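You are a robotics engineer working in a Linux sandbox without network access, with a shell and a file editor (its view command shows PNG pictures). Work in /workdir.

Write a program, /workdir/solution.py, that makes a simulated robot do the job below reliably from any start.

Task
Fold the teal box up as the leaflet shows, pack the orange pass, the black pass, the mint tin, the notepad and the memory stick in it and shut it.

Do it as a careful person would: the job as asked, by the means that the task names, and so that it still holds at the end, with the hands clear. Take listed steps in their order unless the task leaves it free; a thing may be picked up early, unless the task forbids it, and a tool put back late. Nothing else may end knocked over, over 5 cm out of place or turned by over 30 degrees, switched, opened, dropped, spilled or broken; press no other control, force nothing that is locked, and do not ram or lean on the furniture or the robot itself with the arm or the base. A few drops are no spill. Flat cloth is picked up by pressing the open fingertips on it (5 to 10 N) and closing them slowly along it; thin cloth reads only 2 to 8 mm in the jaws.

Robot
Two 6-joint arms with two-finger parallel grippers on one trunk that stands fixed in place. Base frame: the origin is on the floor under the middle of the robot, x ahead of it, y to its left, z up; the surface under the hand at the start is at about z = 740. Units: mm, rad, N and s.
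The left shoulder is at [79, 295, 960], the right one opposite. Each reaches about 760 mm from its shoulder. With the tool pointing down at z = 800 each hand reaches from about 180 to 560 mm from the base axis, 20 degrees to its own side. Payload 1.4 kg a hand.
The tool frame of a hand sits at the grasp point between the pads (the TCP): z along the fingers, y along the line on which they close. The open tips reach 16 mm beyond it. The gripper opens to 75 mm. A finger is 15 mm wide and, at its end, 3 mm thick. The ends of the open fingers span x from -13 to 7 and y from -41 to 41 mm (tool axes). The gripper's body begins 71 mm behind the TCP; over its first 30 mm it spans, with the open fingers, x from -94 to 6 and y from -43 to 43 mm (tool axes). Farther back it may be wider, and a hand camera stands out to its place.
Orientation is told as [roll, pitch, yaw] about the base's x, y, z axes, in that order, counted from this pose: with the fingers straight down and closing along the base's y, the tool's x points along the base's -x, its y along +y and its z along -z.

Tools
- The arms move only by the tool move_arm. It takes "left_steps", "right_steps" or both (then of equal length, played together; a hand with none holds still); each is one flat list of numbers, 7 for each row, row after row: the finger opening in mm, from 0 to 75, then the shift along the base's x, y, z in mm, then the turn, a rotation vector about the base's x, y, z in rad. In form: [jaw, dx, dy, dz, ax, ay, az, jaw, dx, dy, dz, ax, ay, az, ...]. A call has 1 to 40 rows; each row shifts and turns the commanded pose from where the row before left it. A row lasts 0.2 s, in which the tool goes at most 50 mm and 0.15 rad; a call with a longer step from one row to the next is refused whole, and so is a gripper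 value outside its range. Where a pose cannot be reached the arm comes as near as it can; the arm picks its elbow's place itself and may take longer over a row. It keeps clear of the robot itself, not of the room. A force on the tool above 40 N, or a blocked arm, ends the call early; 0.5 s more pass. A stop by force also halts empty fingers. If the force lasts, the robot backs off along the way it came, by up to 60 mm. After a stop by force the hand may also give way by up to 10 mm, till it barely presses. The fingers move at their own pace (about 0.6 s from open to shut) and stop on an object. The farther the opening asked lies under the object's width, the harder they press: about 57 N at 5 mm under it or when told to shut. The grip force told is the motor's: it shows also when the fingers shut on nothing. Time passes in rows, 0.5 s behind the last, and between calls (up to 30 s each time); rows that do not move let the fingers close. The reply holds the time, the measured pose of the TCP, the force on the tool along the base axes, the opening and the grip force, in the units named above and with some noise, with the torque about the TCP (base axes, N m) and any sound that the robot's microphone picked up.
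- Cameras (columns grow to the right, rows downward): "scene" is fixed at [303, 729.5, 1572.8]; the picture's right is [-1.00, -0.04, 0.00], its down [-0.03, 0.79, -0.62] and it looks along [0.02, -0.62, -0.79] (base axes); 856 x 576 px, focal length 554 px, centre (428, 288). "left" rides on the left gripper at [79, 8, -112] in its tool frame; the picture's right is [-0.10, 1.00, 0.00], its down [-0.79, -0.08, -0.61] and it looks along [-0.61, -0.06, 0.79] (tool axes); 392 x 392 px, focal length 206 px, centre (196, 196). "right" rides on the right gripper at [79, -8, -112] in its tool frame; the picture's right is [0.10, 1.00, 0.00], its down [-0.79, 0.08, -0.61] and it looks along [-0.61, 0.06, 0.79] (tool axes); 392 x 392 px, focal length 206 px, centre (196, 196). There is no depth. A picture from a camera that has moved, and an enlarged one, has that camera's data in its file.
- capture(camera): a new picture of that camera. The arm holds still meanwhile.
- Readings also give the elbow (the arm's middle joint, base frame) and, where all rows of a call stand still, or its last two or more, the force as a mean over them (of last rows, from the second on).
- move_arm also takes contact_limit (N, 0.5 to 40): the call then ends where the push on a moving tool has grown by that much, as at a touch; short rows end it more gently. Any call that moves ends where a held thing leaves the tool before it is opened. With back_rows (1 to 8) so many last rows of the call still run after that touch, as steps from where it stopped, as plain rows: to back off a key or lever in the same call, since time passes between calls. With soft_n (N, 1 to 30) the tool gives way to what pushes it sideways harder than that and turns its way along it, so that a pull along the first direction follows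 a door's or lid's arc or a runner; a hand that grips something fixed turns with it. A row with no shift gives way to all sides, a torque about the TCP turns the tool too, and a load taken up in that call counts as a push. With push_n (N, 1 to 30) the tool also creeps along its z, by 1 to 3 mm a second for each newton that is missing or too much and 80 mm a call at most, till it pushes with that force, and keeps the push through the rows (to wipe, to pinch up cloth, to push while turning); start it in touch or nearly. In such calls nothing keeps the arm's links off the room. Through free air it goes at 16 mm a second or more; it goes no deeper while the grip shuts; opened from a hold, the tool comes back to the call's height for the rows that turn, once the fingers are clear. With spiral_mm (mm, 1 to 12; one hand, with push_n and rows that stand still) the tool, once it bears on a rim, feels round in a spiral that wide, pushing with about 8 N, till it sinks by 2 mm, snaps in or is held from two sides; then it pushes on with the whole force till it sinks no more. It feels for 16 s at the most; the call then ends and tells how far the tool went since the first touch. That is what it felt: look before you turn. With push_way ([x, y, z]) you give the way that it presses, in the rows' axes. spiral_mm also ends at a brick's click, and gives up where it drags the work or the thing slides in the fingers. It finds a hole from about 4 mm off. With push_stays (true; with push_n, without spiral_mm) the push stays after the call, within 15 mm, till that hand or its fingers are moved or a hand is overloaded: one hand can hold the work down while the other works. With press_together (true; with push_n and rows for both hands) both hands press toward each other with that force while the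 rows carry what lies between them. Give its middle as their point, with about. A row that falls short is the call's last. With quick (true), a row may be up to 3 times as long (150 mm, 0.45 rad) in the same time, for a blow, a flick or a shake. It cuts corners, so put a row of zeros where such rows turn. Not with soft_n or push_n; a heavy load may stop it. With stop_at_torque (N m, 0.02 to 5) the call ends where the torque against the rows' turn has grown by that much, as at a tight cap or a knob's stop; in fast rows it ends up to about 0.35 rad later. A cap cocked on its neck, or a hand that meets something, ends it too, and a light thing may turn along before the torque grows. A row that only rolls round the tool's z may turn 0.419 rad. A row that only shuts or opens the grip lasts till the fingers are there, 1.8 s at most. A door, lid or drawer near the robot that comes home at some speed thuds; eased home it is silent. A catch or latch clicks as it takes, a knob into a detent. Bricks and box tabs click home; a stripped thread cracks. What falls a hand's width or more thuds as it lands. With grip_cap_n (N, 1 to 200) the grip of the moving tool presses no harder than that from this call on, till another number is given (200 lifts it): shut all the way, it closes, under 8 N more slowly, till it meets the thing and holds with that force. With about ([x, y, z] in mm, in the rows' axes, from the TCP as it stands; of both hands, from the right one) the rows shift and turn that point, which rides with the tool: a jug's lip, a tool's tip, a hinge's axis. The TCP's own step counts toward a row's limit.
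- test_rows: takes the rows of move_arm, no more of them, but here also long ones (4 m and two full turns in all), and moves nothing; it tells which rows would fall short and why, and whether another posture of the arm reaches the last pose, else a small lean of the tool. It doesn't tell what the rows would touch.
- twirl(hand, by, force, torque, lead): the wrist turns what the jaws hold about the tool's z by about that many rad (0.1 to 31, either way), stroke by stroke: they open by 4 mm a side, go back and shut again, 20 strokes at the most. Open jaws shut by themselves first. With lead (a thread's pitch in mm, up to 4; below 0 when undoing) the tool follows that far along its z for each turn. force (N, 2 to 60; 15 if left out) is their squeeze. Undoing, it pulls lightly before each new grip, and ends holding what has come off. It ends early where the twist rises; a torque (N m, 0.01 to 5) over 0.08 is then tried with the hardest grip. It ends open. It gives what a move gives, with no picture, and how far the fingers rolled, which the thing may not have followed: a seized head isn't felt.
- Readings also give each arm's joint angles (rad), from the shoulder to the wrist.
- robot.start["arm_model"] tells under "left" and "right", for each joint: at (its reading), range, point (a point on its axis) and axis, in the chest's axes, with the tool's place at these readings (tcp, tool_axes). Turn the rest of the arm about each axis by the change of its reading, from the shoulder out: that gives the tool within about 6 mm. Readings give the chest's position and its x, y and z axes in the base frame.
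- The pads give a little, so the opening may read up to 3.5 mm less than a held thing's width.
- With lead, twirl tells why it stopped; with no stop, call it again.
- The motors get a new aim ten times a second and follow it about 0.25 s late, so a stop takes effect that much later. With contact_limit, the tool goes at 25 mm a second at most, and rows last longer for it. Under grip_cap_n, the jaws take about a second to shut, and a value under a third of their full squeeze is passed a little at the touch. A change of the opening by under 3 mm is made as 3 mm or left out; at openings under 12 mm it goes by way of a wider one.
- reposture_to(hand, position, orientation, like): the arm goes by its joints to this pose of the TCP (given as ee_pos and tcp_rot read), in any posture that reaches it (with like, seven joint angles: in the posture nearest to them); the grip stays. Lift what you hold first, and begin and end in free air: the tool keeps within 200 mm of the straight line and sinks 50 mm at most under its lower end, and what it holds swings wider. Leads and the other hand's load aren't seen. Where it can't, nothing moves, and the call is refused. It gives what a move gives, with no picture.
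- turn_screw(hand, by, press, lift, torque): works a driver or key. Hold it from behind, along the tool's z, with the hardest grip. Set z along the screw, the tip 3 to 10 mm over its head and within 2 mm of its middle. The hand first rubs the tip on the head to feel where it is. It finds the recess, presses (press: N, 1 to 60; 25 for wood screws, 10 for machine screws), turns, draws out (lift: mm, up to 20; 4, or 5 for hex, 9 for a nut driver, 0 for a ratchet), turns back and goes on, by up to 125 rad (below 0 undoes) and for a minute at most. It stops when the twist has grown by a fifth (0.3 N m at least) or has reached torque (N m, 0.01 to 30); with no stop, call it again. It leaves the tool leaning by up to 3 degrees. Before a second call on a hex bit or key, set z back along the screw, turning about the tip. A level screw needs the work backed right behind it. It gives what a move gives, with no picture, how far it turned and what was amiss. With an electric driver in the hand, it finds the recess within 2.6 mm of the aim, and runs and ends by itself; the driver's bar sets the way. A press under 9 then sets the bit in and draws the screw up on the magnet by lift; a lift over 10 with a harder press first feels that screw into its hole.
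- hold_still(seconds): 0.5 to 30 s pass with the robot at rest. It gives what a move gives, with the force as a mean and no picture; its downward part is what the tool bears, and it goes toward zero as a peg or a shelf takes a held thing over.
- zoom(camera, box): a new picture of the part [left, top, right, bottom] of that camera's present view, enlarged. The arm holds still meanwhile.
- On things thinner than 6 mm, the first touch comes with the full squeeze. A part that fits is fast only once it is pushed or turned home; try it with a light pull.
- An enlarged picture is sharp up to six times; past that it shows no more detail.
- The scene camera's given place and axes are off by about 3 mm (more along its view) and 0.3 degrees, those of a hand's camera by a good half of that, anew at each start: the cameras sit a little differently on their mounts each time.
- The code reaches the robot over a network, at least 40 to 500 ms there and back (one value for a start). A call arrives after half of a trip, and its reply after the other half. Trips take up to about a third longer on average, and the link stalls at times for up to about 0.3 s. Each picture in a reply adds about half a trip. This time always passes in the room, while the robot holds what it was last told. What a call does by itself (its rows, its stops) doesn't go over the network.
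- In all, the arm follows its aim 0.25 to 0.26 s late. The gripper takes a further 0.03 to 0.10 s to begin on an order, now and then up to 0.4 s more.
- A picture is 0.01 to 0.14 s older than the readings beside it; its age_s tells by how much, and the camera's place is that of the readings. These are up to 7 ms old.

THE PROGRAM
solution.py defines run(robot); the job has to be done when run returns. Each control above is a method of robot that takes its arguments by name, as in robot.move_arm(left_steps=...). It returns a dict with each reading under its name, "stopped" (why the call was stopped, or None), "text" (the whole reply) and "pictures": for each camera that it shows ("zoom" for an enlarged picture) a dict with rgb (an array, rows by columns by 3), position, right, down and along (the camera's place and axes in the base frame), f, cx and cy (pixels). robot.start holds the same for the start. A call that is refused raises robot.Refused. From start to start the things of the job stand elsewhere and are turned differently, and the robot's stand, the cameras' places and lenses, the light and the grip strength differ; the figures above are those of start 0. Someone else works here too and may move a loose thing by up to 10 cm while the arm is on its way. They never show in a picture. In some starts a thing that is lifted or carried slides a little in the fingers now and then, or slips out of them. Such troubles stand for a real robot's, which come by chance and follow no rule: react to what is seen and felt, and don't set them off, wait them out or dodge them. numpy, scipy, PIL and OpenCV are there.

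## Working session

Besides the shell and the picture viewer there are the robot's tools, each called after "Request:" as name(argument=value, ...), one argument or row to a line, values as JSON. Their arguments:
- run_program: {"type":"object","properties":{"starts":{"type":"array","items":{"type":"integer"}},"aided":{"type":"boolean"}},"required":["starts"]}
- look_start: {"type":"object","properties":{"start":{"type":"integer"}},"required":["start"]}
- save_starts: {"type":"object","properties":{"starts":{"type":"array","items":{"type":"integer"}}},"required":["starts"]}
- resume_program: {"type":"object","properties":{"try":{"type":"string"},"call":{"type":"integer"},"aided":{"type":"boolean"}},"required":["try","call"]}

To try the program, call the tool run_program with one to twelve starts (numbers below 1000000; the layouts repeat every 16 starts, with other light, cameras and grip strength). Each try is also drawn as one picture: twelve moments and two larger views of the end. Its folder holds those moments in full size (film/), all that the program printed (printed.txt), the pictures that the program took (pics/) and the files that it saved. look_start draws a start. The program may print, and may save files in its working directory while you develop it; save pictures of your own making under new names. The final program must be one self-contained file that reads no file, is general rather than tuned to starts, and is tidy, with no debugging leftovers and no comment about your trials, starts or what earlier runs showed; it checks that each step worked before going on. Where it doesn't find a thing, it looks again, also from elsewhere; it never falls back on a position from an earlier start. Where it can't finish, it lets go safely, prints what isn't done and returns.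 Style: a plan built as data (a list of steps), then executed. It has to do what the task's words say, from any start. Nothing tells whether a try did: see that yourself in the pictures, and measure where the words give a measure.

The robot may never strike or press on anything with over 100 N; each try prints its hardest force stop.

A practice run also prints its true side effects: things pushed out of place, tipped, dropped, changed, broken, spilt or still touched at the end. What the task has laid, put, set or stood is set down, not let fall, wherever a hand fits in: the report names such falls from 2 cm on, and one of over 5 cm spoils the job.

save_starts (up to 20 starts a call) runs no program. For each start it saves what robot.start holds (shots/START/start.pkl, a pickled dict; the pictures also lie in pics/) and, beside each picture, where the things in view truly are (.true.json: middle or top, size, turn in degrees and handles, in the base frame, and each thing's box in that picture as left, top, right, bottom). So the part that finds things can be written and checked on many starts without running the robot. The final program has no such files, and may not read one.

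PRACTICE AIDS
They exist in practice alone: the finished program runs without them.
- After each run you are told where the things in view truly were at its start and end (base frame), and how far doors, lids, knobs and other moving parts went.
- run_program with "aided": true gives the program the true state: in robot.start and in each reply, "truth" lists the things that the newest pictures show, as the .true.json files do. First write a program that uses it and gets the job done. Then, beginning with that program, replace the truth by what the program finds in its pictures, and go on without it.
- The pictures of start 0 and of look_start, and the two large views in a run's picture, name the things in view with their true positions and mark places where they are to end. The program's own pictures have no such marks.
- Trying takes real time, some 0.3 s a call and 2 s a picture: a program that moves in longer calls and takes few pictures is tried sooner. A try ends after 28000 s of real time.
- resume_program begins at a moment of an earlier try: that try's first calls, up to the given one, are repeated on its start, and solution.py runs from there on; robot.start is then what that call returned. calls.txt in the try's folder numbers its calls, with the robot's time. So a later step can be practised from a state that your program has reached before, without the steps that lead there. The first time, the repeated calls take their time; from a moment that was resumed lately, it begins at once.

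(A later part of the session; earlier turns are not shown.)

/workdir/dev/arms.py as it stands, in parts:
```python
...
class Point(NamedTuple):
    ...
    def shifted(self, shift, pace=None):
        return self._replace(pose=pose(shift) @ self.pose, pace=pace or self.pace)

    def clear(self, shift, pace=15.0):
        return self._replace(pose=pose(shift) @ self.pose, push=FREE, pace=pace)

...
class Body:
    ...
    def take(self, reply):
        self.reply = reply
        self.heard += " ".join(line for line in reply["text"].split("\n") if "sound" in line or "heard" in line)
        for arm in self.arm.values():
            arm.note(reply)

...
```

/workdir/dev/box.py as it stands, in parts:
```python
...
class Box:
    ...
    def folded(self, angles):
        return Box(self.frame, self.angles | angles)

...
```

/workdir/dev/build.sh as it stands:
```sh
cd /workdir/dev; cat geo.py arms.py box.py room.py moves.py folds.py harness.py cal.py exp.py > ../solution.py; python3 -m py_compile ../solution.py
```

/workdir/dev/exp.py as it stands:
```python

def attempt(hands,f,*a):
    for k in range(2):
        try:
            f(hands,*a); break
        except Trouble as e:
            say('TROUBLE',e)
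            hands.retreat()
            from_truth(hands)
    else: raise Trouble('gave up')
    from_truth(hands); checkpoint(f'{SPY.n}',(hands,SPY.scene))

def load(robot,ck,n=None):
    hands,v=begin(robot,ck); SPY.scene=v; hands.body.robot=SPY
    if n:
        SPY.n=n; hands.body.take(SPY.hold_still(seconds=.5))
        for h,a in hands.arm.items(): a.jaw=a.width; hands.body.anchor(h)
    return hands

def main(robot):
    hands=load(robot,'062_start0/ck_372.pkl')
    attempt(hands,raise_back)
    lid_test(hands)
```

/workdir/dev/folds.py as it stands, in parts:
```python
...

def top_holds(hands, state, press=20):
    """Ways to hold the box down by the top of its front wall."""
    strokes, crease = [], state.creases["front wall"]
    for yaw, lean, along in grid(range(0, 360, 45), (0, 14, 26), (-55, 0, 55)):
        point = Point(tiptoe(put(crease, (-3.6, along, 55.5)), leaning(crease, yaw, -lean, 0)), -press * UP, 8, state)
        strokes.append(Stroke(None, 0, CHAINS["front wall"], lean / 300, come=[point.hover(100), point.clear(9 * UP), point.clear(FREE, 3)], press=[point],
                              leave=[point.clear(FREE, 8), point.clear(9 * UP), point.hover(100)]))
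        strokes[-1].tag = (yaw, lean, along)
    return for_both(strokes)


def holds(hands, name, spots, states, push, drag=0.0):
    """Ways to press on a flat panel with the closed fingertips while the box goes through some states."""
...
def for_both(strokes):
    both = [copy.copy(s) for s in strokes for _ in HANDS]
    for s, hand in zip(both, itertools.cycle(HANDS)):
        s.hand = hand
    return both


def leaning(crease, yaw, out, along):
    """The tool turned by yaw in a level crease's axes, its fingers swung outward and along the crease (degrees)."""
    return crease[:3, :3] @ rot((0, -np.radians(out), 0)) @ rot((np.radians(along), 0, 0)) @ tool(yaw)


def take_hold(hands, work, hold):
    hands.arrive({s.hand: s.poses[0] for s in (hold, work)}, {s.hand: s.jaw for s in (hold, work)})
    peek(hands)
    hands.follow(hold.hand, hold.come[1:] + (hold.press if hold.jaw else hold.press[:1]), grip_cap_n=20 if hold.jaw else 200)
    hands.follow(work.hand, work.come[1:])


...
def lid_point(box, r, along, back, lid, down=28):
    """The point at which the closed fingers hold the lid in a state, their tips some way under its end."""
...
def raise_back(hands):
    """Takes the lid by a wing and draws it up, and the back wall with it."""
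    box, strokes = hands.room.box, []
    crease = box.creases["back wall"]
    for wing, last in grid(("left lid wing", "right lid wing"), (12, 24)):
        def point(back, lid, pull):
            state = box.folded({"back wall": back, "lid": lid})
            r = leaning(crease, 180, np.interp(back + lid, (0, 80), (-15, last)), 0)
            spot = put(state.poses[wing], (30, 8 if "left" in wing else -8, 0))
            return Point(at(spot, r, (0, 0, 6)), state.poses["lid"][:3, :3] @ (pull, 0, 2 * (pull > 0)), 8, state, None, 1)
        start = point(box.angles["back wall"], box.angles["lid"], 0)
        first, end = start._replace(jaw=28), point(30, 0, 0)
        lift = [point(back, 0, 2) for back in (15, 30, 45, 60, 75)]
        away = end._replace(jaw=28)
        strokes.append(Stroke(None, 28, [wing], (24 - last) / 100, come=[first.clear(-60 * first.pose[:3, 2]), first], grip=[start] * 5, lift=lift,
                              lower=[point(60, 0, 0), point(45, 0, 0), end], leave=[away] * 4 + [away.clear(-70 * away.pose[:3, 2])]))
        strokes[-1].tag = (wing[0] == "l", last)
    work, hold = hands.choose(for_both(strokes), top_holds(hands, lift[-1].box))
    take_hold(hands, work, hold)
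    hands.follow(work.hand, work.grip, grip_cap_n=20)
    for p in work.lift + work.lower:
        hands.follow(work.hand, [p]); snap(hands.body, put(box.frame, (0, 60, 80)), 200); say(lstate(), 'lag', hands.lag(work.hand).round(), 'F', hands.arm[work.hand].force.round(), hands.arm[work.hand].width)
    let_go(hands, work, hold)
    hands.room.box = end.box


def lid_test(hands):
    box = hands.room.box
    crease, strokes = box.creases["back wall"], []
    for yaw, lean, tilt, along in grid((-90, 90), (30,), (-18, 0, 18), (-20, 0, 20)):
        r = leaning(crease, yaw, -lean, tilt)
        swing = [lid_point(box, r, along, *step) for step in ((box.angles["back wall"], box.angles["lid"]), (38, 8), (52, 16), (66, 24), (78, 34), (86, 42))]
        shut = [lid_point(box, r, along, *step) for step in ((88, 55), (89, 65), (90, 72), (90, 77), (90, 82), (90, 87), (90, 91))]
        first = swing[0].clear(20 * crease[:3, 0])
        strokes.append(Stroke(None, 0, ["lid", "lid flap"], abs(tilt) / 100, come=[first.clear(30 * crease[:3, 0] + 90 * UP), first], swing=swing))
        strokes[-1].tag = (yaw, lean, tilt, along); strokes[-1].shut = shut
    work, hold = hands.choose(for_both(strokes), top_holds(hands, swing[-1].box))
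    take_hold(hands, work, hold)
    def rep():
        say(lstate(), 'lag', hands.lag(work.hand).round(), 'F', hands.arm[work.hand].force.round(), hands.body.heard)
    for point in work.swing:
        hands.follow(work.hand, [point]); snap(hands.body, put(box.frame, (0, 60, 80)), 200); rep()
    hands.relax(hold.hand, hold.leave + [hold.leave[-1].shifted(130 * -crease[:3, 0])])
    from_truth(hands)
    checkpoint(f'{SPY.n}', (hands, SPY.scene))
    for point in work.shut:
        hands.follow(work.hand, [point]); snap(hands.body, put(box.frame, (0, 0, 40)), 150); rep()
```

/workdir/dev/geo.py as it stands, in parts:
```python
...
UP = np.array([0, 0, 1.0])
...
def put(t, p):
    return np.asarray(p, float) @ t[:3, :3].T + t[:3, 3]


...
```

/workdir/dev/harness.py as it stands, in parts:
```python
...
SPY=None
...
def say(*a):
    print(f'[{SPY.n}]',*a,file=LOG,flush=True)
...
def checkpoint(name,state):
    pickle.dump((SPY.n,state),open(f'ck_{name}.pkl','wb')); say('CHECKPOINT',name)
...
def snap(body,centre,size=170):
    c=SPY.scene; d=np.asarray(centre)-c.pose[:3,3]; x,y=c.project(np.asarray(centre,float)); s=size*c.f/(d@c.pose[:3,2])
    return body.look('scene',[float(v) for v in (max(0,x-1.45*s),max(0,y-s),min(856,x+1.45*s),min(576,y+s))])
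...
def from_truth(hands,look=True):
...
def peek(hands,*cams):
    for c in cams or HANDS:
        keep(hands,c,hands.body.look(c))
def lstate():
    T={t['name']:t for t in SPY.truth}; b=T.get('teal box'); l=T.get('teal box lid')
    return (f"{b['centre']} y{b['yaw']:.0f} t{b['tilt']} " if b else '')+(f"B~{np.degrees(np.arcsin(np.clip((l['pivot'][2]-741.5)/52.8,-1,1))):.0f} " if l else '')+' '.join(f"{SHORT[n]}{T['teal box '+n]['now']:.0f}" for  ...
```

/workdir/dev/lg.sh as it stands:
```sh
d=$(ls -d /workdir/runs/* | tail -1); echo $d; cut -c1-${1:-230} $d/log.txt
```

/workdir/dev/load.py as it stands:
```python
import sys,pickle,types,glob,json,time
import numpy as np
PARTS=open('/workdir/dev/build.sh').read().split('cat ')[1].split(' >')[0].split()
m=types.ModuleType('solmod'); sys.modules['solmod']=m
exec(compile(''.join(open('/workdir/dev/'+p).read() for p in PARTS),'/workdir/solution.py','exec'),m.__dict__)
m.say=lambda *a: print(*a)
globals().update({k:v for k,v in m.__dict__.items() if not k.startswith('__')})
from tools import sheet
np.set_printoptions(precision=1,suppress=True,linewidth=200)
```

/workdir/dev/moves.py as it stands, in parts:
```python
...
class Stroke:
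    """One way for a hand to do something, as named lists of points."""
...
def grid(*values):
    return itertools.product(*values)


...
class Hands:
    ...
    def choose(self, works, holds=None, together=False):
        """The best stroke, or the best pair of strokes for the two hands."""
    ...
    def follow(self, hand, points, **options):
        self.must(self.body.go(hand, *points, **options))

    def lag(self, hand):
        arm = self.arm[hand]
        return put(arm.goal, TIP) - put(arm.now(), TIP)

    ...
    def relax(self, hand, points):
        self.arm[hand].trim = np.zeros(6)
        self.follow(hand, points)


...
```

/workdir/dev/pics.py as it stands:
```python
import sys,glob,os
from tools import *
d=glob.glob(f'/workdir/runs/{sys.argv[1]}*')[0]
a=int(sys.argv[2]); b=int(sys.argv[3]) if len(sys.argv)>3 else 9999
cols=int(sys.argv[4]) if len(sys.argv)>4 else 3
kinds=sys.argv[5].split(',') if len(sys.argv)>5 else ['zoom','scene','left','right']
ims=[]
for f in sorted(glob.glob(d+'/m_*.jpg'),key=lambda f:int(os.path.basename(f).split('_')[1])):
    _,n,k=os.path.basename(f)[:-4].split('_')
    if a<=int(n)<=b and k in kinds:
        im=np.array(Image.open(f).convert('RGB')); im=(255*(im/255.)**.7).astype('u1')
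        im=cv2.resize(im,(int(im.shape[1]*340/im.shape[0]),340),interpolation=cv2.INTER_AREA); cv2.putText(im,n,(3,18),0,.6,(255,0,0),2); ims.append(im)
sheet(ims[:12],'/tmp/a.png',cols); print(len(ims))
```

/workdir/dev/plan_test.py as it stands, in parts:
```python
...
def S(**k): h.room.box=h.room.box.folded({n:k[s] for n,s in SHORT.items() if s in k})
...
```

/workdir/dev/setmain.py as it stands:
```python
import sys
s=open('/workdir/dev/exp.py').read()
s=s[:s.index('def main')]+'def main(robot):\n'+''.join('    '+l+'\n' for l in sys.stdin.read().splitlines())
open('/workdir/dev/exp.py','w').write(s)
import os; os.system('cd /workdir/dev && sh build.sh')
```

Request:
resume_program(
  try="062_start0",
  call=372,
  aided=true,
)

```text
start 0: the program ran to its end; ended at 1095 s after 64 calls; force stops 0; side effects: none; picture: runs/064_start0/film.png
truly, at the start (base frame, mm): teal box middle [365.0, -128.0, 741.0], turned -2.0 degrees; orange pass middle [271.0, -389.0, 748.0], turned -129.0 degrees; teal box inside top [365.0, -126.0, 743.0], turned -2.0 degrees; black pass middle [449.0, -418.0, 748.0], turned 164.0 degrees; mint tin middle [298.0, 353.0, 749.0], turned -4.0 degrees; notepad middle [403.0, 476.0, 749.0], turned -64.0 degrees; memory stick middle [384.0, 349.0, 749.0], turned 103.0 degrees; teal box lid flap middle [379.0, 212.0, 741.0], turned to 0.0 degrees (shut 90.0, open 0.0); teal box lid middle [374.0, 104.0, 741.0], turned to 0.0 degrees (shut 90.0, open 0.0); teal box right lid wing middle [497.0, 102.0, 741.0], turned to 0.0 degrees (shut 90.0, open 0.0); teal box left lid wing middle [252.0, 112.0, 741.0], turned to 0.0 degrees (shut 90.0, open 0.0); teal box left side middle [232.0, -122.0, 741.0],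 turned to 0.0 degrees (shut 90.0, open 0.0); teal box left back ear middle [237.0, -5.0, 741.0], turned to 0.0 degrees (shut 90.0, open 0.0); teal box back wall middle [370.0, -9.0, 741.0], turned to -0.0 degrees (shut 90.0, open 0.0); teal box left front ear middle [227.0, -239.0, 741.0], turned to -0.0 degrees (shut 90.0, open 0.0); teal box right back ear middle [502.0, -16.0, 741.0], turned to 0.0 degrees (shut 90.0, open 0.0)
truly, at the end (base frame, mm): teal box middle [381.0, -103.0, 742.0], turned 3.0 degrees; orange pass middle [271.0, -389.0, 748.0], turned -129.0 degrees; teal box inside top [381.0, -101.0, 743.0], turned 3.0 degrees; black pass middle [449.0, -418.0, 748.0], turned 164.0 degrees; mint tin middle [298.0, 353.0, 749.0], turned -4.0 degrees; notepad middle [403.0, 476.0, 749.0], turned -64.0 degrees; memory stick middle [384.0, 349.0, 749.0], turned 103.0 degrees; teal box wall top middle [386.0, -191.0, 795.0], turned to 83.8 degrees (shut 90.0, open 0.0); teal box inner wall middle [385.0, -187.0, 769.0], turned to 95.4 degrees (shut 90.0, open 0.0); teal box front wall middle [386.0, -195.0, 768.0], turned to 89.5 degrees (shut 90.0, open 0.0); teal box right side middle [488.0, -98.0, 768.0], turned to 89.0 degrees (shut 90.0, open 0.0); teal box left front ear middle [308.0, -195.0, 769.0], turned to 89.6 degrees (shut 90.0, open 0.0); teal box left side middle [274.0, -108.0, 768.0], turned to 89.0 degrees (shut 90.0, open 0.0); teal box right back ear middle [455.0, -11.0, 769.0], turned to 89.1 degrees (shut 90.0, open 0.0); teal box left back ear middle [299.0, -19.0, 769.0], turned to 90.6 degrees (shut 90.0, open 0.0); teal box back wall middle [376.0, 15.0, 742.0], turned to -0.1 degrees (shut 90.0, open 0.0)
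truly, parts that move: teal box lid flap turns from 90 (shut) to 0 (open) degrees: 0 at the start, 0 to 86.4 on the way, 86.4 at the end; teal box lid turns from 90 (shut) to 0 (open) degrees: 0 at the start, -1.7 to 61 on the way, 61 at the end; teal box right lid wing turns from 90 (shut) to 0 (open) degrees: 0 at the start, 0 to 84.6 on the way, 84.6 at the end; teal box left lid wing turns from 90 (shut) to 0 (open) degrees: 0 at the start, 0 to 90.9 on the way, 87.1 at the end; teal box left side turns from 90 (shut) to 0 (open) degrees: 0 at the start, 0 to 89 on the way, 89 at the end; teal box left back ear turns from 90 (shut) to 0 (open) degrees: 0 at the start, 0 to 90.6 on the way, 90.6 at the end; teal box back wall turns from 90 (shut) to 0 (open) degrees: -0 at the start, -0.1 to -0 on the way, -0.1 at the end; teal box left front ear turns from 90 (shut) to 0 (open) degrees: -0 at the start, -0 to 90.5 on the way, 89.6 at the end
```

```bash
sh /workdir/dev/lg.sh 150
```

```text
/workdir/runs/064_start0
[372] choose 0.6 left [ 1 12] 0.72 right [90  0  0] 1.00
[372] route 0.15
[381] [383.0, -97.0, 752.0] y1 t6 B~31 Lid-2 Lw90 Fl86 T80 lag [ 0. -7. -1.] F [ 1.  1. -3.] 2.5
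[383] [383.0, -98.0, 760.0] y1 t11 B~70 Lid0 Lw90 Fl86 T80 lag [  1. -18.  -3.] F [-1.  5. -1.] 2.5
[385] [383.0, -100.0, 767.0] y2 t16 B~90 Lid3 Lw89 Fl86 T80 lag [  2. -32. -10.] F [-4. 10. -0.] 2.5
[387] [382.0, -103.0, 772.0] y2 t20 B~90 Lid5 Lw90 Fl86 T80 lag [  6. -47. -20.] F [-4. 12.  2.] 2.5
[389] [382.0, -104.0, 772.0] y3 t20 B~90 Lid13 Lw90 Fl86 T80 lag [  8. -56. -33.] F [-2. 11.  5.] 2.5
[391] [381.0, -101.0, 764.0] y3 t15 B~90 Lid13 Lw90 Fl86 T80 lag [  8. -40. -12.] F [-1.  4.  1.] 2.5
[393] [381.0, -100.0, 760.0] y3 t11 B~90 Lid10 Lw90 Fl86 T80 lag [  8. -23.  -3.] F [-0. -1.  2.] 2.5
[395] [381.0, -99.0, 753.0] y3 t8 B~44 Lid8 Lw91 Fl86 T80 lag [  8. -10.   1.] F [ 1. -2. -0.] 2.5
[400] TRUTH box [381.0, -98.0, 742.0] y3 t0 Ls89 Rs89 Lf90 Rf90 Lb91 F90 T80 I99 Lid-0 Lw87
[400] CHECKPOINT 400
[400] choose 0.06 left [-90  30   0 -20] 0.11 right [45 14  0] 0.51
[408] [381.0, -100.0, 741.0] y3 t0 B~1 Lid-0 Rw85 Fl86 T80 lag [  2. -25. -23.] F [-1. 14. 14.] 
[410] [381.0, -103.0, 741.0] y3 t0 B~13 Lid30 Rw85 Fl86 T84 lag [ -1. -13.   2.] F [-0.  3. -0.] 
[412] [381.0, -103.0, 742.0] y3 t0 B~11 Lid61 Rw85 Fl86 T84 lag [-2. -4.  1.] F [-4.  2. -1.] 
[414] [381.0, -103.0, 742.0] y3 t0 T84 lag [ 1.  4. -1.] F [-4.  1. -1.] 
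[416] [381.0, -103.0, 742.0] y3 t0 T84 lag [2. 2. 0.] F [-7.  5. -2.] 
[418] [381.0, -103.0, 742.0] y3 t0 T84 lag [1. 3. 2.] F [-3.  5.  0.] 
[422] TRUTH box [381.0, -103.0, 742.0] y3 t0 Ls89 Rs89 Lf90 Rf90 Lb91 Rb89 F90 T84 I95
[422] CHECKPOINT 422
[424] [381.0, -103.0, 742.0] y3 t0 T84 lag [2. 1. 3.] F [-3.  4. -1.] 
[426] [381.0, -103.0, 742.0] y3 t0 T84 lag [2. 0. 3.] F [-4.  4. -0.] 
[428] [381.0, -103.0, 742.0] y3 t0 T84 lag [2. 0. 4.] F [-3.  3.  1.] 
[430] [381.0, -103.0, 742.0] y3 t0 T84 lag [ 3. -1.  7.] F [1. 1. 1.] 
[432] [381.0, -103.0, 742.0] y3 t0 T84 lag [ 3. -3.  8.] F [-7.  7.  0.] 
[434] [381.0, -103.0, 742.0] y3 t0 B-0 T84 lag [ 3. -4.  8.] F [-1.  2. -0.] 
[436] [381.0, -103.0, 742.0] y3 t0 B-0 T84 lag [ 2. -3.  6.] F [ 3. -2.  0.] 
```

```bash
cd /workdir/dev
python - <<'E'
import pickle,numpy as np
for run in ('049_start0','050_start0','051_start0','052_start0'):
    L=pickle.load(open(f'/workdir/runs/{run}/calls.pkl','rb'))
    last=None; out=[]
    for n,name,kw,r in L:
        T={t['name']:t for t in r.get('truth',[])}
        l=T.get('teal box lid'); b=T.get('teal box')
        if l and b:
            s=(round(float(np.degrees(np.arcsin(np.clip((l['pivot'][2]-741.5-2*(b['centre'][2]-741.5))/52.8,-1,1))))),T.get('teal box back wall',{}).get('now'),round(l['now']),b['tilt'])
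            if s!=last: out.append(f"{n}:B~{s[0]}/{s[1]} L{s[2]} t{s[3]}")
            last=s
    print(run,'; '.join(out))
E
python - <<'E'
import json
print([t for t in json.load(open('/workdir/shots/0/pics/000_scene.true.json')) if 'lid' in t['name'] or 'inside' in t['name']][:3])
E
```

```text
049_start0 403:B~4/None L-1 t0; 410:B~9/None L4 t0; 411:B~15/None L8 t0; 412:B~21/None L12 t0; 413:B~28/None L14 t0; 414:B~38/None L15 t0; 417:B~10/None L-2 t0
050_start0 403:B~4/None L-1 t0; 411:B~8/None L4 t0; 412:B~11/None L8 t0; 413:B~16/None L13 t0; 414:B~17/None L20 t0; 415:B~16/None L35 t0; 416:B~16/None L45 t0; 417:B~17/None L54 t0; 418:B~17/None L63 t0
051_start0 
052_start0 404:B~4/None L-1 t0; 413:B~8/None L3 t0; 415:B~9/None L8 t0; 417:B~15/None L12 t0; 419:B~17/None L18 t0; 421:B~1/None L56 t0; 423:B~2/None L76 t0; 424:B~2/None L77 t0; 425:B~10/None L90 t0; 427:B~11/None L92 t0; 428:B~14/None L92 t0; 429:B~2/None L42 t0; 430:B~4/None L41 t0; 442:B~8/None L74 t0; 470:B~4/2.3 L43 t0Traceback (most recent call last):
  File "<stdin>", line 2, in <module>
TypeError: string indices must be integers, not 'str'
```

```bash
cd /workdir/dev; python - <<'E'
s=open('folds.py').read()
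s=s.replace('''top_holds(hands, lift[-1].box))
    take_hold(hands, work, hold)
    hands.follow(work.hand, work.grip''','''holds(hands, "floor", list(grid((-60, 0, 60), (-35, 0), [0])), [box, lift[-1].box], -20 * UP))
    take_hold(hands, work, hold)
    hands.follow(work.hand, work.grip''')
open('folds.py','w').write(s)
E
python plan_test.py 062_start0/ck_372.pkl <<'E'
T(raise_back)
E
python setmain.py <<'E'
hands=load(robot,'062_start0/ck_372.pkl')
attempt(hands,raise_back)
assert hands.room.box.angles['back wall']>10
lid_test(hands)
E
```

```text
choose -0.03 left [ 1 12] 0.72 right [60  0 45 34 70] 0.18
   1.8s
```

Request:
resume_program(
  try="062_start0",
  call=372,
  aided=true,
)

```text
start 0: the program ran to its end; ended at 1083 s after 46 calls; force stops 0; side effects: none; picture: runs/065_start0/film.png
truly, at the start (base frame, mm): teal box middle [365.0, -128.0, 741.0], turned -2.0 degrees; orange pass middle [271.0, -389.0, 748.0], turned -129.0 degrees; teal box inside top [365.0, -126.0, 743.0], turned -2.0 degrees; black pass middle [449.0, -418.0, 748.0], turned 164.0 degrees; mint tin middle [298.0, 353.0, 749.0], turned -4.0 degrees; notepad middle [403.0, 476.0, 749.0], turned -64.0 degrees; memory stick middle [384.0, 349.0, 749.0], turned 103.0 degrees; teal box lid flap middle [379.0, 212.0, 741.0], turned to 0.0 degrees (shut 90.0, open 0.0); teal box lid middle [374.0, 104.0, 741.0], turned to 0.0 degrees (shut 90.0, open 0.0); teal box right lid wing middle [497.0, 102.0, 741.0], turned to 0.0 degrees (shut 90.0, open 0.0); teal box left lid wing middle [252.0, 112.0, 741.0], turned to 0.0 degrees (shut 90.0, open 0.0); teal box left side middle [232.0, -122.0, 741.0], turned to 0.0 degrees (shut 90.0, open 0.0);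 teal box left back ear middle [237.0, -5.0, 741.0], turned to 0.0 degrees (shut 90.0, open 0.0); teal box back wall middle [370.0, -9.0, 741.0], turned to -0.0 degrees (shut 90.0, open 0.0); teal box left front ear middle [227.0, -239.0, 741.0], turned to -0.0 degrees (shut 90.0, open 0.0); teal box right back ear middle [502.0, -16.0, 741.0], turned to 0.0 degrees (shut 90.0, open 0.0)
truly, at the end (base frame, mm): teal box middle [383.0, -97.0, 741.0], turned 2.0 degrees; orange pass middle [271.0, -389.0, 748.0], turned -129.0 degrees; teal box inside top [383.0, -95.0, 743.0], turned 2.0 degrees; black pass middle [449.0, -418.0, 748.0], turned 164.0 degrees; mint tin middle [298.0, 353.0, 749.0], turned -4.0 degrees; notepad middle [403.0, 476.0, 749.0], turned -64.0 degrees; memory stick middle [384.0, 349.0, 749.0], turned 103.0 degrees; teal box right side middle [490.0, -94.0, 768.0], turned to 88.8 degrees (shut 90.0, open 0.0); teal box wall top middle [386.0, -185.0, 795.0], turned to 79.5 degrees (shut 90.0, open 0.0); teal box left back ear middle [303.0, -11.0, 769.0], turned to 90.6 degrees (shut 90.0, open 0.0); teal box right front ear middle [463.0, -183.0, 769.0], turned to 89.6 degrees (shut 90.0, open 0.0); teal box inner wall middle [386.0, -182.0, 770.0], turned to 99.6 degrees (shut 90.0, open 0.0); teal box left lid wing middle [274.0, 128.0, 792.0], turned to 87.1 degrees (shut 90.0, open 0.0); teal box right back ear middle [458.0, -6.0, 769.0], turned to 89.1 degrees (shut 90.0, open 0.0); teal box front wall middle [386.0, -189.0, 768.0], turned to 89.6 degrees (shut 90.0, open 0.0); teal box back wall middle [380.0, 21.0, 748.0], turned to 14.1 degrees (shut 90.0, open 0.0)
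truly, parts that move: teal box lid flap turns from 90 (shut) to 0 (open) degrees: 0 at the start, 0 to 86.4 on the way, 86.3 at the end; teal box lid turns from 90 (shut) to 0 (open) degrees: 0 at the start, -10.9 to 0.1 on the way, -3.2 at the end; teal box right lid wing turns from 90 (shut) to 0 (open) degrees: 0 at the start, 0 to 0 on the way, 0 at the end; teal box left lid wing turns from 90 (shut) to 0 (open) degrees: 0 at the start, 0 to 89.5 on the way, 87.1 at the end; teal box left side turns from 90 (shut) to 0 (open) degrees: 0 at the start, 0 to 88.8 on the way, 88.8 at the end; teal box left back ear turns from 90 (shut) to 0 (open) degrees: 0 at the start, 0 to 90.6 on the way, 90.6 at the end; teal box back wall turns from 90 (shut) to 0 (open) degrees: -0 at the start, -0 to 59.9 on the way, 14.1 at the end; teal box left front ear turns from 90 (shut) to 0 (open) degrees: -0 at the start, -0 to 89.6 on the way, 89.6 at the end
EXC
```

```bash
sh /workdir/dev/lg.sh 150
```

```text
/workdir/runs/065_start0
[372] choose -0.03 left [ 1 12] 0.72 right [60  0 45 34 70] 0.18
[372] route 0.15
[381] [384.0, -96.0, 742.0] y1 t0 B~17 Lid-4 Lw89 Fl86 T80 lag [-1. -4.  4.] F [ 1. -1. -8.] 2.5
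[383] [384.0, -96.0, 742.0] y1 t0 B~30 B30 Lid-3 Lw89 T80 lag [-1. -7.  5.] F [-4.  4. -6.] 2.5
[385] [384.0, -96.0, 742.0] y1 t0 B~44 B44 Lid-3 Lw89 T80 lag [ -0. -10.   5.] F [-1.  1. -6.] 2.5
[387] [384.0, -97.0, 742.0] y1 t0 B~57 B58 Lid-3 Lw89 T80 lag [  1. -12.   4.] F [-2.  6. -6.] 2.5
[388] STOP None ['left  row 2 (row 2: the arm would meet the other arm; short by 8.0 mm and 0.017 rad)']
[388] TROUBLE the arm was stopped (out of reach)
[389] STOP None ['left  row 5 (row 5: the arm would meet the other arm; short by 3.0 mm and 0.0 rad)']
[395] TRUTH box [384.0, -97.0, 741.0] y1 t0 Rs89 Rf90 Lb91 Rb89 F90 T80 I100 B12 Lw87
[395] choose -0.04 left [ 1 12] 0.71 right [60  0 45 34 70] 0.17
[404] [383.0, -97.0, 741.0] y1 t0 B~18 B18 Lid-8 Lw90 T80 lag [-2. -2.  1.] F [ 0. -0. -3.] 2.5
[406] [383.0, -97.0, 741.0] y1 t0 B~33 B33 Lid-11 Lw89 T80 lag [-1. -5.  4.] F [-2.  3. -4.] 2.5
[408] [383.0, -97.0, 741.0] y1 t0 B~45 B45 Lid-8 Lw89 Fl86 T80 lag [-1. -9.  5.] F [-2.  4. -5.] 2.5
[410] [383.0, -97.0, 741.0] y2 t0 B~57 B58 Lid-6 Lw89 T80 lag [ -0. -11.   3.] F [-2.  7. -6.] 2.5
[411] STOP None ['left  row 2 (row 2: the arm would meet the other arm; short by 7.0 mm and 0.017 rad)']
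[411] TROUBLE the arm was stopped (out of reach)
[418] TRUTH box [383.0, -97.0, 741.0] y2 t0 Rs89 Rf90 Lb91 Rb89 F90 T80 I100 B14 Lw87
    attempt(hands,raise_back)
    ~~~~~~~^^^^^^^^^^^^^^^^^^
  File "solution.py", line 1370, in attempt
    else: raise Trouble('gave up')
          ^^^^^^^^^^^^^^^^^^^^^^^^
solmod.Trouble: gave up
```

```bash
cd /workdir/dev
python - <<'E'
s=open('folds.py').read()
a=s.index('def lid_test')
s=s[:a]+'''def lid_test(hands):
    box = hands.room.box
    crease, strokes = box.creases["back wall"], []
    for yaw, lean, tilt, along in grid((-90, 90), (32,), (-18, 0, 18), (-20, 0, 20)):
        r = leaning(crease, yaw, -lean, tilt)
        swing = [lid_point(box, r, along, *step) for step in ((box.angles["back wall"], box.angles["lid"], 22), (24, 6, 26), (32, 14, 30), (38, 26, 34), (42, 40, 38), (48, 52, 38), (56, 60, 40), (62, 66, 40))]
        shut = [lid_point(box, r, along, *step, 40) for step in ((70, 70), (77, 74), (82, 78), (86, 81), (88, 84), (90, 87), (90, 91))]
        first = swing[0].clear(20 * crease[:3, 0])
        strokes.append(Stroke(None, 0, ["lid", "lid flap"], abs(tilt) / 100, come=[first.clear(30 * crease[:3, 0] + 90 * UP), first], swing=swing))
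        strokes[-1].tag = (yaw, lean, tilt, along); strokes[-1].shut = shut
    work, hold = hands.choose(for_both(strokes), top_holds(hands, swing[-1].box))
    take_hold(hands, work, hold)
    def rep():
        say(lstate(), 'lag', hands.lag(work.hand).round(), 'F', hands.arm[work.hand].force.round(), hands.body.heard)
    for point in work.swing:
        hands.follow(work.hand, [point]); snap(hands.body, put(box.frame, (0, 60, 80)), 200); rep()
    hands.relax(hold.hand, hold.leave + [hold.leave[-1].shifted(130 * -crease[:3, 0])])
    from_truth(hands)
    checkpoint(f'{SPY.n}', (hands, SPY.scene))
    for point in work.shut:
        hands.follow(work.hand, [point]); snap(hands.body, put(box.frame, (0, 0, 40)), 150); rep()
'''
open('folds.py','w').write(s)
E
python plan_test.py 062_start0/ck_372.pkl <<'E'
S(B=14,Lid=-3)
T(lid_test)
E
python setmain.py <<'E'
hands=load(robot,'062_start0/ck_372.pkl',418)
from_truth(hands); hands.room.box=hands.room.box.folded({'back wall':14,'lid':-3}); checkpoint(f'{SPY.n}', (hands, SPY.scene))
lid_test(hands)
E
```

```text
choose 0.95 left [-90  32   0 -20] 1.00 right [ 0 14  0] 1.00
   0.4s
```

Request:
resume_program(
  try="065_start0",
  call=418,
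  aided=true,
)

```text
start 0: the program ran to its end; ended at 1130 s after 46 calls; force stops 0; side effects: welcome flap is still touched; picture: runs/066_start0/film.png
truly, at the start (base frame, mm): teal box middle [365.0, -128.0, 741.0], turned -2.0 degrees; orange pass middle [271.0, -389.0, 748.0], turned -129.0 degrees; teal box inside top [365.0, -126.0, 743.0], turned -2.0 degrees; black pass middle [449.0, -418.0, 748.0], turned 164.0 degrees; mint tin middle [298.0, 353.0, 749.0], turned -4.0 degrees; notepad middle [403.0, 476.0, 749.0], turned -64.0 degrees; memory stick middle [384.0, 349.0, 749.0], turned 103.0 degrees; teal box lid flap middle [379.0, 212.0, 741.0], turned to 0.0 degrees (shut 90.0, open 0.0); teal box lid middle [374.0, 104.0, 741.0], turned to 0.0 degrees (shut 90.0, open 0.0); teal box right lid wing middle [497.0, 102.0, 741.0], turned to 0.0 degrees (shut 90.0, open 0.0); teal box left lid wing middle [252.0, 112.0, 741.0], turned to 0.0 degrees (shut 90.0, open 0.0); teal box left side middle [232.0, -122.0, 741.0], turned to 0.0 degrees (shut 90.0, open 0.0); teal box left back ear middle [237.0, -5.0, 741.0], turned to 0.0 degrees (shut 90.0, open 0.0); teal box back wall middle [370.0, -9.0, 741.0], turned to -0.0 degrees (shut 90.0, open 0.0); teal box left front ear middle [227.0, -239.0, 741.0], turned to -0.0 degrees (shut 90.0, open 0.0); teal box right back ear middle [502.0, -16.0, 741.0], turned to 0.0 degrees (shut 90.0, open 0.0)
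truly, at the end (base frame, mm): teal box middle [355.0, -392.0, 742.0], turned -8.0 degrees; orange pass middle [259.0, -507.0, 748.0], turned -98.0 degrees; teal box inside top [355.0, -390.0, 743.0], turned -8.0 degrees; black pass middle [434.0, -544.0, 748.0], turned 172.0 degrees; mint tin middle [298.0, 353.0, 749.0], turned -4.0 degrees; notepad middle [403.0, 476.0, 749.0], turned -64.0 degrees; memory stick middle [384.0, 349.0, 749.0], turned 103.0 degrees; teal box lid middle [382.0, -186.0, 818.0], turned to 8.0 degrees (shut 90.0, open 0.0); teal box lid flap middle [390.0, -129.0, 887.0], turned to 87.9 degrees (shut 90.0, open 0.0); teal box right back ear middle [443.0, -314.0, 769.0], turned to 89.3 degrees (shut 90.0, open 0.0); teal box back wall middle [370.0, -278.0, 754.0], turned to 28.5 degrees (shut 90.0, open 0.0); teal box right lid wing middle [484.0, -209.0, 837.0], turned to 84.6 degrees (shut 90.0, open 0.0); teal box left back ear middle [289.0, -294.0, 769.0], turned to 90.5 degrees (shut 90.0, open 0.0); teal box left lid wing middle [279.0, -181.0, 837.0], turned to 87.0 degrees (shut 90.0, open 0.0); teal box right side middle [461.0, -406.0, 768.0], turned to 88.8 degrees (shut 90.0, open 0.0); teal box left side middle [249.0, -378.0, 768.0], turned to 88.8 degrees (shut 90.0, open 0.0)
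truly, parts that move: teal box lid flap turns from 90 (shut) to 0 (open) degrees: 0 at the start, 0 to 88.1 on the way, 87.9 at the end; teal box lid turns from 90 (shut) to 0 (open) degrees: 0 at the start, -10.9 to 27.5 on the way, 8 at the end; teal box right lid wing turns from 90 (shut) to 0 (open) degrees: 0 at the start, 0 to 84.6 on the way, 84.6 at the end; teal box left lid wing turns from 90 (shut) to 0 (open) degrees: 0 at the start, 0 to 89.5 on the way, 87 at the end; teal box left side turns from 90 (shut) to 0 (open) degrees: 0 at the start, 0 to 88.8 on the way, 88.8 at the end; teal box left back ear turns from 90 (shut) to 0 (open) degrees: 0 at the start, 0 to 90.6 on the way, 90.5 at the end; teal box back wall turns from 90 (shut) to 0 (open) degrees: -0 at the start, -0 to 59.9 on the way, 28.5 at the end; teal box left front ear turns from 90 (shut) to 0 (open) degrees: -0 at the start, -0 to 90.2 on the way, 90.2 at the end
```

```bash
sh /workdir/dev/lg.sh 150
```

```text
/workdir/runs/066_start0
[424] TRUTH box [383.0, -97.0, 741.0] y2 t0 Rs89 Rf90 Lb91 Rb89 F90 T80 I100 B14 Lw87
[424] CHECKPOINT 424
[424] choose 0.95 left [-90  32   0 -20] 1.00 right [ 0 14  0] 1.00
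[432] [383.0, -97.0, 741.0] y2 t0 B~14 Lid-3 Rw85 Fl86 T80 lag [ 1.  1. -3.] F [ 2.  1. -0.] 
[434] [383.0, -97.0, 741.0] y2 t0 B~28 Lid0 Rw85 Fl86 T80 lag [ 2. -1. -3.] F [-1.  2. -2.] 
[436] [383.0, -97.0, 741.0] y2 t0 B~39 Lid4 Lw87 Rw85 Fl86 T80 lag [-1. -1. -3.] F [-0.  2. -2.] 
[438] [383.0, -97.0, 741.0] y2 t0 B~52 Lid7 Lw87 Rw85 Fl86 T80 lag [-1. -2. -3.] F [-0.  1. -1.] 
[440] [383.0, -97.0, 741.0] y2 t0 B~64 Lid10 Lw87 Rw85 Fl86 T80 lag [-0. -0. -1.] F [-2.  3. -0.] 
[442] [383.0, -97.0, 741.0] y2 t0 B~84 Lid10 Lw87 Rw85 Fl86 T80 lag [ 0. -0. -1.] F [-4.  3. -2.] 
[444] [383.0, -97.0, 742.0] y2 t0 B~90 Lid12 Lw87 Rw85 Fl86 T80 lag [-1. -3. -0.] F [-3.  4. -0.] 
[446] [383.0, -97.0, 742.0] y2 t0 B~90 Lid28 Lw87 Rw85 Fl86 T80 lag [-1. -4.  2.] F [-3.  4.  0.] 
[450] TRUTH box [370.0, -271.0, 741.0] y-6 t0 Rs89 Rf90 F90 T80 I100 Lid11 Lw87 Rw85 Fl86
[450] CHECKPOINT 450
[452] [369.0, -278.0, 741.0] y-6 t0 B~52 B51 Lid12 Lw87 Rw85 Fl86 T80 lag [-0.  0.  2.] F [-8.  6. -2.] 
[454] [369.0, -284.0, 741.0] y-6 t0 B~52 B52 Lid12 Lw87 Rw85 Fl86 T80 lag [ 0. -2. -0.] F [0. 1. 0.] 
[456] [365.0, -327.0, 741.0] y-7 t0 B~45 B44 Lid11 Lw87 Rw85 Fl87 T80 lag [-0. -1. -0.] F [-7.  8.  1.] 
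[458] [361.0, -351.0, 741.0] y-8 t0 B~39 B39 Lid10 Lw87 Rw85 Fl88 T80 lag [-1. -3. -1.] F [ 4. -2.  1.] 
[460] [358.0, -370.0, 741.0] y-8 t0 B~35 B34 Lid9 Lw87 Rw85 Fl88 T80 lag [ 1. -3.  2.] F [-4.  4.  1.] 
[462] [356.0, -381.0, 741.0] y-8 t0 B~31 B32 Lid9 Lw87 Rw85 Fl88 T80 lag [-1. -3. -0.] F [ 7. -3.  1.] 
[464] [355.0, -392.0, 742.0] y-8 t0 B~29 B28 Lid8 Lw87 Rw85 Fl88 T80 lag [ 1. -5.  5.] F [ 2. -1.  2.] 
```

```bash
cd /workdir/dev
python - <<'E'
s=open('folds.py').read()
a=s.index('def lid_test')
s=s[:a]+'''def lid_test(hands):
    box = hands.room.box
    crease, strokes = box.creases["back wall"], []
    for yaw, lean, tilt, along in grid((-90, 90), (32,), (-18, 0, 18), (-40, 0, 40)):
        r = leaning(crease, yaw, -lean, tilt)
        swing = [lid_point(box, r, along, *step) for step in ((box.angles["back wall"], box.angles["lid"], 22), (30, 0, 26), (50, 7, 32), (70, 10, 38), (88, 12, 42), (90, 28, 42), (88, 45, 42), (88, 58, 42), (88, 68, 42))]
        shut = [lid_point(box, r, along, *step, 42) for step in ((88, 73), (88, 76), (89, 79), (89, 82), (90, 85), (90, 88), (90, 91))]
        first = swing[0].clear(20 * crease[:3, 0])
        strokes.append(Stroke(None, 0, ["lid", "lid flap"], abs(tilt) / 100, come=[first.clear(30 * crease[:3, 0] + 90 * UP), first], swing=swing + shut[:2]))
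        strokes[-1].tag = (yaw, lean, tilt, along); strokes[-1].shut = shut[2:]
    work, hold = hands.choose(for_both(strokes), top_holds(hands, swing[-1].box, 15, (-90, 90), (45,)))
    take_hold(hands, work, hold)
    def rep():
        say(lstate(), 'lag', hands.lag(work.hand).round(), 'F', hands.arm[work.hand].force.round(), hands.body.heard)
    hands.follow(work.hand, work.swing[:5])
    for point in work.swing[5:]:
        hands.follow(work.hand, [point]); peek(hands, hold.hand); rep()
    from_truth(hands)
    checkpoint(f'{SPY.n}', (hands, SPY.scene))
    inward = crease[:3, 0]
    for shift in (0, 4, 7):
        hands.follow(hold.hand, [hold.press[0].clear(3 * UP + shift * inward, 3)]); peek(hands, hold.hand); rep()
    for point in work.shut[:2]:
        hands.follow(work.hand, [point]); peek(hands, hold.hand); rep()
    hands.follow(hold.hand, [hold.press[0].clear(6 * UP - 10 * inward, 5), hold.press[0].clear(50 * UP - 70 * inward)])
    for point in work.shut[2:] + [work.shut[-1]._replace(push=-f * UP) for f in (5, 10, 15)]:
        hands.follow(work.hand, [point]); peek(hands, hold.hand); rep()
    for up in (0, 10, 25, 60):
        hands.follow(work.hand, [point.clear(up * UP)]); peek(hands, hold.hand); rep()
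    hands.body.take(hands.body.robot.hold_still(seconds=10)); from_truth(hands)
'''
s=s.replace("def top_holds(hands, state, press=20):","def top_holds(hands, state, press=20, yaws=range(0, 360, 45), leans=(0, 14, 26)):").replace("grid(range(0, 360, 45), (0, 14, 26), (-55, 0, 55))","grid(yaws, leans, (-55, 0, 55))")
open('folds.py','w').write(s)
E
python plan_test.py 066_start0/ck_424.pkl <<'E'
T(lid_test)
E
python setmain.py <<'E'
hands=load(robot,'066_start0/ck_424.pkl')
lid_test(hands)
E
```

```text
choose 0.74 left [-90  32   0   0] 1.00 right [90 45  0] 0.89
   0.4s
```

Request:
resume_program(
  try="066_start0",
  call=424,
  aided=true,
)

```text
start 0: the program ran to its end; ended at 1148 s after 57 calls; force stops 0; side effects: welcome lid is still touched; picture: runs/067_start0/film.png
truly, at the start (base frame, mm): teal box middle [365.0, -128.0, 741.0], turned -2.0 degrees; orange pass middle [271.0, -389.0, 748.0], turned -129.0 degrees; teal box inside top [365.0, -126.0, 743.0], turned -2.0 degrees; black pass middle [449.0, -418.0, 748.0], turned 164.0 degrees; mint tin middle [298.0, 353.0, 749.0], turned -4.0 degrees; notepad middle [403.0, 476.0, 749.0], turned -64.0 degrees; memory stick middle [384.0, 349.0, 749.0], turned 103.0 degrees; teal box lid flap middle [379.0, 212.0, 741.0], turned to 0.0 degrees (shut 90.0, open 0.0); teal box lid middle [374.0, 104.0, 741.0], turned to 0.0 degrees (shut 90.0, open 0.0); teal box right lid wing middle [497.0, 102.0, 741.0], turned to 0.0 degrees (shut 90.0, open 0.0); teal box left lid wing middle [252.0, 112.0, 741.0], turned to 0.0 degrees (shut 90.0, open 0.0); teal box left side middle [232.0, -122.0, 741.0], turned to 0.0 degrees (shut 90.0, open 0.0); teal box left back ear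 middle [237.0, -5.0, 741.0], turned to 0.0 degrees (shut 90.0, open 0.0); teal box back wall middle [370.0, -9.0, 741.0], turned to -0.0 degrees (shut 90.0, open 0.0); teal box left front ear middle [227.0, -239.0, 741.0], turned to -0.0 degrees (shut 90.0, open 0.0); teal box right back ear middle [502.0, -16.0, 741.0], turned to 0.0 degrees (shut 90.0, open 0.0)
truly, at the end (base frame, mm): teal box middle [386.0, -114.0, 742.0], turned 1.0 degrees; orange pass middle [271.0, -389.0, 748.0], turned -129.0 degrees; teal box inside top [386.0, -112.0, 743.0], turned 1.0 degrees; black pass middle [449.0, -418.0, 748.0], turned 164.0 degrees; mint tin middle [298.0, 353.0, 749.0], turned -4.0 degrees; notepad middle [403.0, 476.0, 749.0], turned -64.0 degrees; memory stick middle [384.0, 349.0, 749.0], turned 103.0 degrees; teal box lid middle [385.0, -95.0, 833.0], turned to 68.6 degrees (shut 90.0, open 0.0); teal box lid flap middle [388.0, -193.0, 866.0], turned to 42.3 degrees (shut 90.0, open 0.0); teal box wall top middle [388.0, -203.0, 795.0], turned to 79.5 degrees (shut 90.0, open 0.0); teal box front wall middle [388.0, -206.0, 768.0], turned to 89.6 degrees (shut 90.0, open 0.0); teal box inner wall middle [388.0, -199.0, 770.0], turned to 99.6 degrees (shut 90.0, open 0.0); teal box left lid wing middle [283.0, -110.0, 816.0], turned to 87.4 degrees (shut 90.0, open 0.0); teal box right lid wing middle [488.0, -105.0, 816.0], turned to 87.4 degrees (shut 90.0, open 0.0); teal box left side middle [279.0, -117.0, 768.0], turned to 89.1 degrees (shut 90.0, open 0.0); teal box back wall middle [383.0, -20.0, 768.0], turned to 84.7 degrees (shut 90.0, open 0.0)
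truly, parts that move: teal box lid flap turns from 90 (shut) to 0 (open) degrees: 0 at the start, 0 to 98.7 on the way, 42.3 at the end; teal box lid turns from 90 (shut) to 0 (open) degrees: 0 at the start, -3.2 to 88 on the way, 68.6 at the end; teal box right lid wing turns from 90 (shut) to 0 (open) degrees: 0 at the start, 0 to 87.9 on the way, 87.4 at the end; teal box left lid wing turns from 90 (shut) to 0 (open) degrees: 0 at the start, 0 to 87.9 on the way, 87.4 at the end; teal box left side turns from 90 (shut) to 0 (open) degrees: 0 at the start, 0 to 89.1 on the way, 89.1 at the end; teal box left back ear turns from 90 (shut) to 0 (open) degrees: 0 at the start, 0 to 90.6 on the way, 90.6 at the end; teal box back wall turns from 90 (shut) to 0 (open) degrees: -0 at the start, -0 to 90.5 on the way, 84.7 at the end; teal box left front ear turns from 90 (shut) to 0 (open) degrees: -0 at the start, -0 to -0 on the way, -0 at the end
```

```bash
sh /workdir/dev/lg.sh 150; cd /workdir/dev; python pics.py 067 437 500 6 right
```

```text
/workdir/runs/067_start0
[424] choose 0.74 left [-90  32   0   0] 1.00 right [90 45  0] 0.89
[433] [383.0, -97.0, 742.0] y2 t0 B~90 Lid26 Lw87 Rw85 Fl86 T80 lag [-0. -3.  3.] F [-3.  4. -0.] 
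[435] [383.0, -97.0, 741.0] y2 t0 B~90 Lid42 Lw87 Rw85 Fl86 T80 lag [-1. -1.  2.] F [-5.  4.  0.] 
[437] [383.0, -97.0, 741.0] y2 t0 B~90 Lid55 Lw87 Rw87 Fl86 T80 lag [-1. -2.  1.] F [-3.  4.  1.] 
[439] [383.0, -97.0, 741.0] y2 t0 B~90 B90 Lid65 Lw87 Rw87 Fl86 T80 lag [-1. -1.  1.] F [-8.  8.  1.] 
[441] [383.0, -97.0, 741.0] y2 t0 B~90 Lid69 Lw87 Rw87 Fl86 T80 lag [-1. -1. -1.] F [2. 0. 1.] 
[443] [383.0, -97.0, 741.0] y2 t0 B~90 Lid70 Lw87 Rw87 Fl86 T80 lag [-1. -3. -6.] F [ 3. -2.  2.] 
[446] TRUTH box [383.0, -97.0, 741.0] y2 t0 Ls89 Rs89 F90 T80 I100 Lid70 Lw87 Rw87 Fl86
[446] CHECKPOINT 446
[448] [384.0, -98.0, 741.0] y2 t0 B~90 Lid70 Lw87 Rw87 Fl85 T80 lag [-1. -2. -6.] F [1. 2. 3.] 
[450] [384.0, -98.0, 741.0] y2 t0 B~90 Lid70 Lw87 Rw87 Fl89 T80 lag [-2. -1. -6.] F [1. 0. 4.] 
[452] [384.0, -98.0, 741.0] y2 t0 B~90 Lid70 Lw87 Rw87 Fl92 T80 lag [-2. -1. -6.] F [0. 0. 4.] 
[454] [385.0, -102.0, 741.0] y2 t0 B~90 Lid70 Lw87 Rw87 Fl95 T80 lag [ -2.  -0. -14.] F [1. 1. 6.] 
[456] [386.0, -106.0, 741.0] y2 t0 B~90 Lid71 Lw87 Rw87 Fl99 T80 lag [ -3.   2. -19.] F [0. 3. 6.] 
[459] [386.0, -110.0, 741.0] y2 t0 B~90 Lid81 Lw88 Rw88 Fl67 T80 lag [-2.  2. -5.] F [-6.  6.  4.] 
[461] [386.0, -110.0, 741.0] y2 t0 B~90 Lid83 Lw88 Rw88 Fl60 T80 lag [-2.  2. -8.] F [-2.  2.  4.] 
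[463] [386.0, -110.0, 741.0] y2 t0 B~90 Lid84 Lw88 Rw88 Fl52 T80 lag [ -2.   2. -12.] F [-3.  3.  5.] 
[465] [386.0, -110.0, 741.0] y2 t0 B~84 Lid86 Lw88 Rw88 Fl40 T80 lag [-2.  3. -9.] F [0. 0. 9.] 
[467] [386.0, -110.0, 741.0] y2 t0 B~84 Lid87 Lw88 Rw88 Fl26 T80 lag [-3.  4. -9.] F [-2.  3. 13.] 
[469] [386.0, -110.0, 741.0] y2 t0 B~90 Lid88 Lw88 Rw88 Fl12 T80 lag [-2.  5. -9.] F [-2.  3. 18.] 
[471] [386.0, -111.0, 741.0] y2 t0 B~90 Lid87 Lw88 Rw88 Fl35 T80 lag [-2.  4. -8.] F [ 4. -3.  0.] 
[473] [386.0, -111.0, 741.0] y2 t0 B~84 Lid85 Lw88 Rw88 Fl42 T80 lag [-1.  3. -5.] F [ 4. -3. -2.] 
[475] [386.0, -111.0, 741.0] y2 t0 B~84 B88 Lid80 Lw88 Rw88 Fl42 T80 lag [ 1.  1. -3.] F [-0.  1. -2.] 
[477] [386.0, -114.0, 742.0] y1 t0 B~84 B85 Lid69 Lw87 Rw87 Fl42 T80 lag [-1. -0. -1.] F [-1.  1.  0.] 
[481] TRUTH box [386.0, -114.0, 742.0] y1 t0 Ls89 F90 T80 I100 B85 Lid69 Lw87 Rw87 Fl42
21
```

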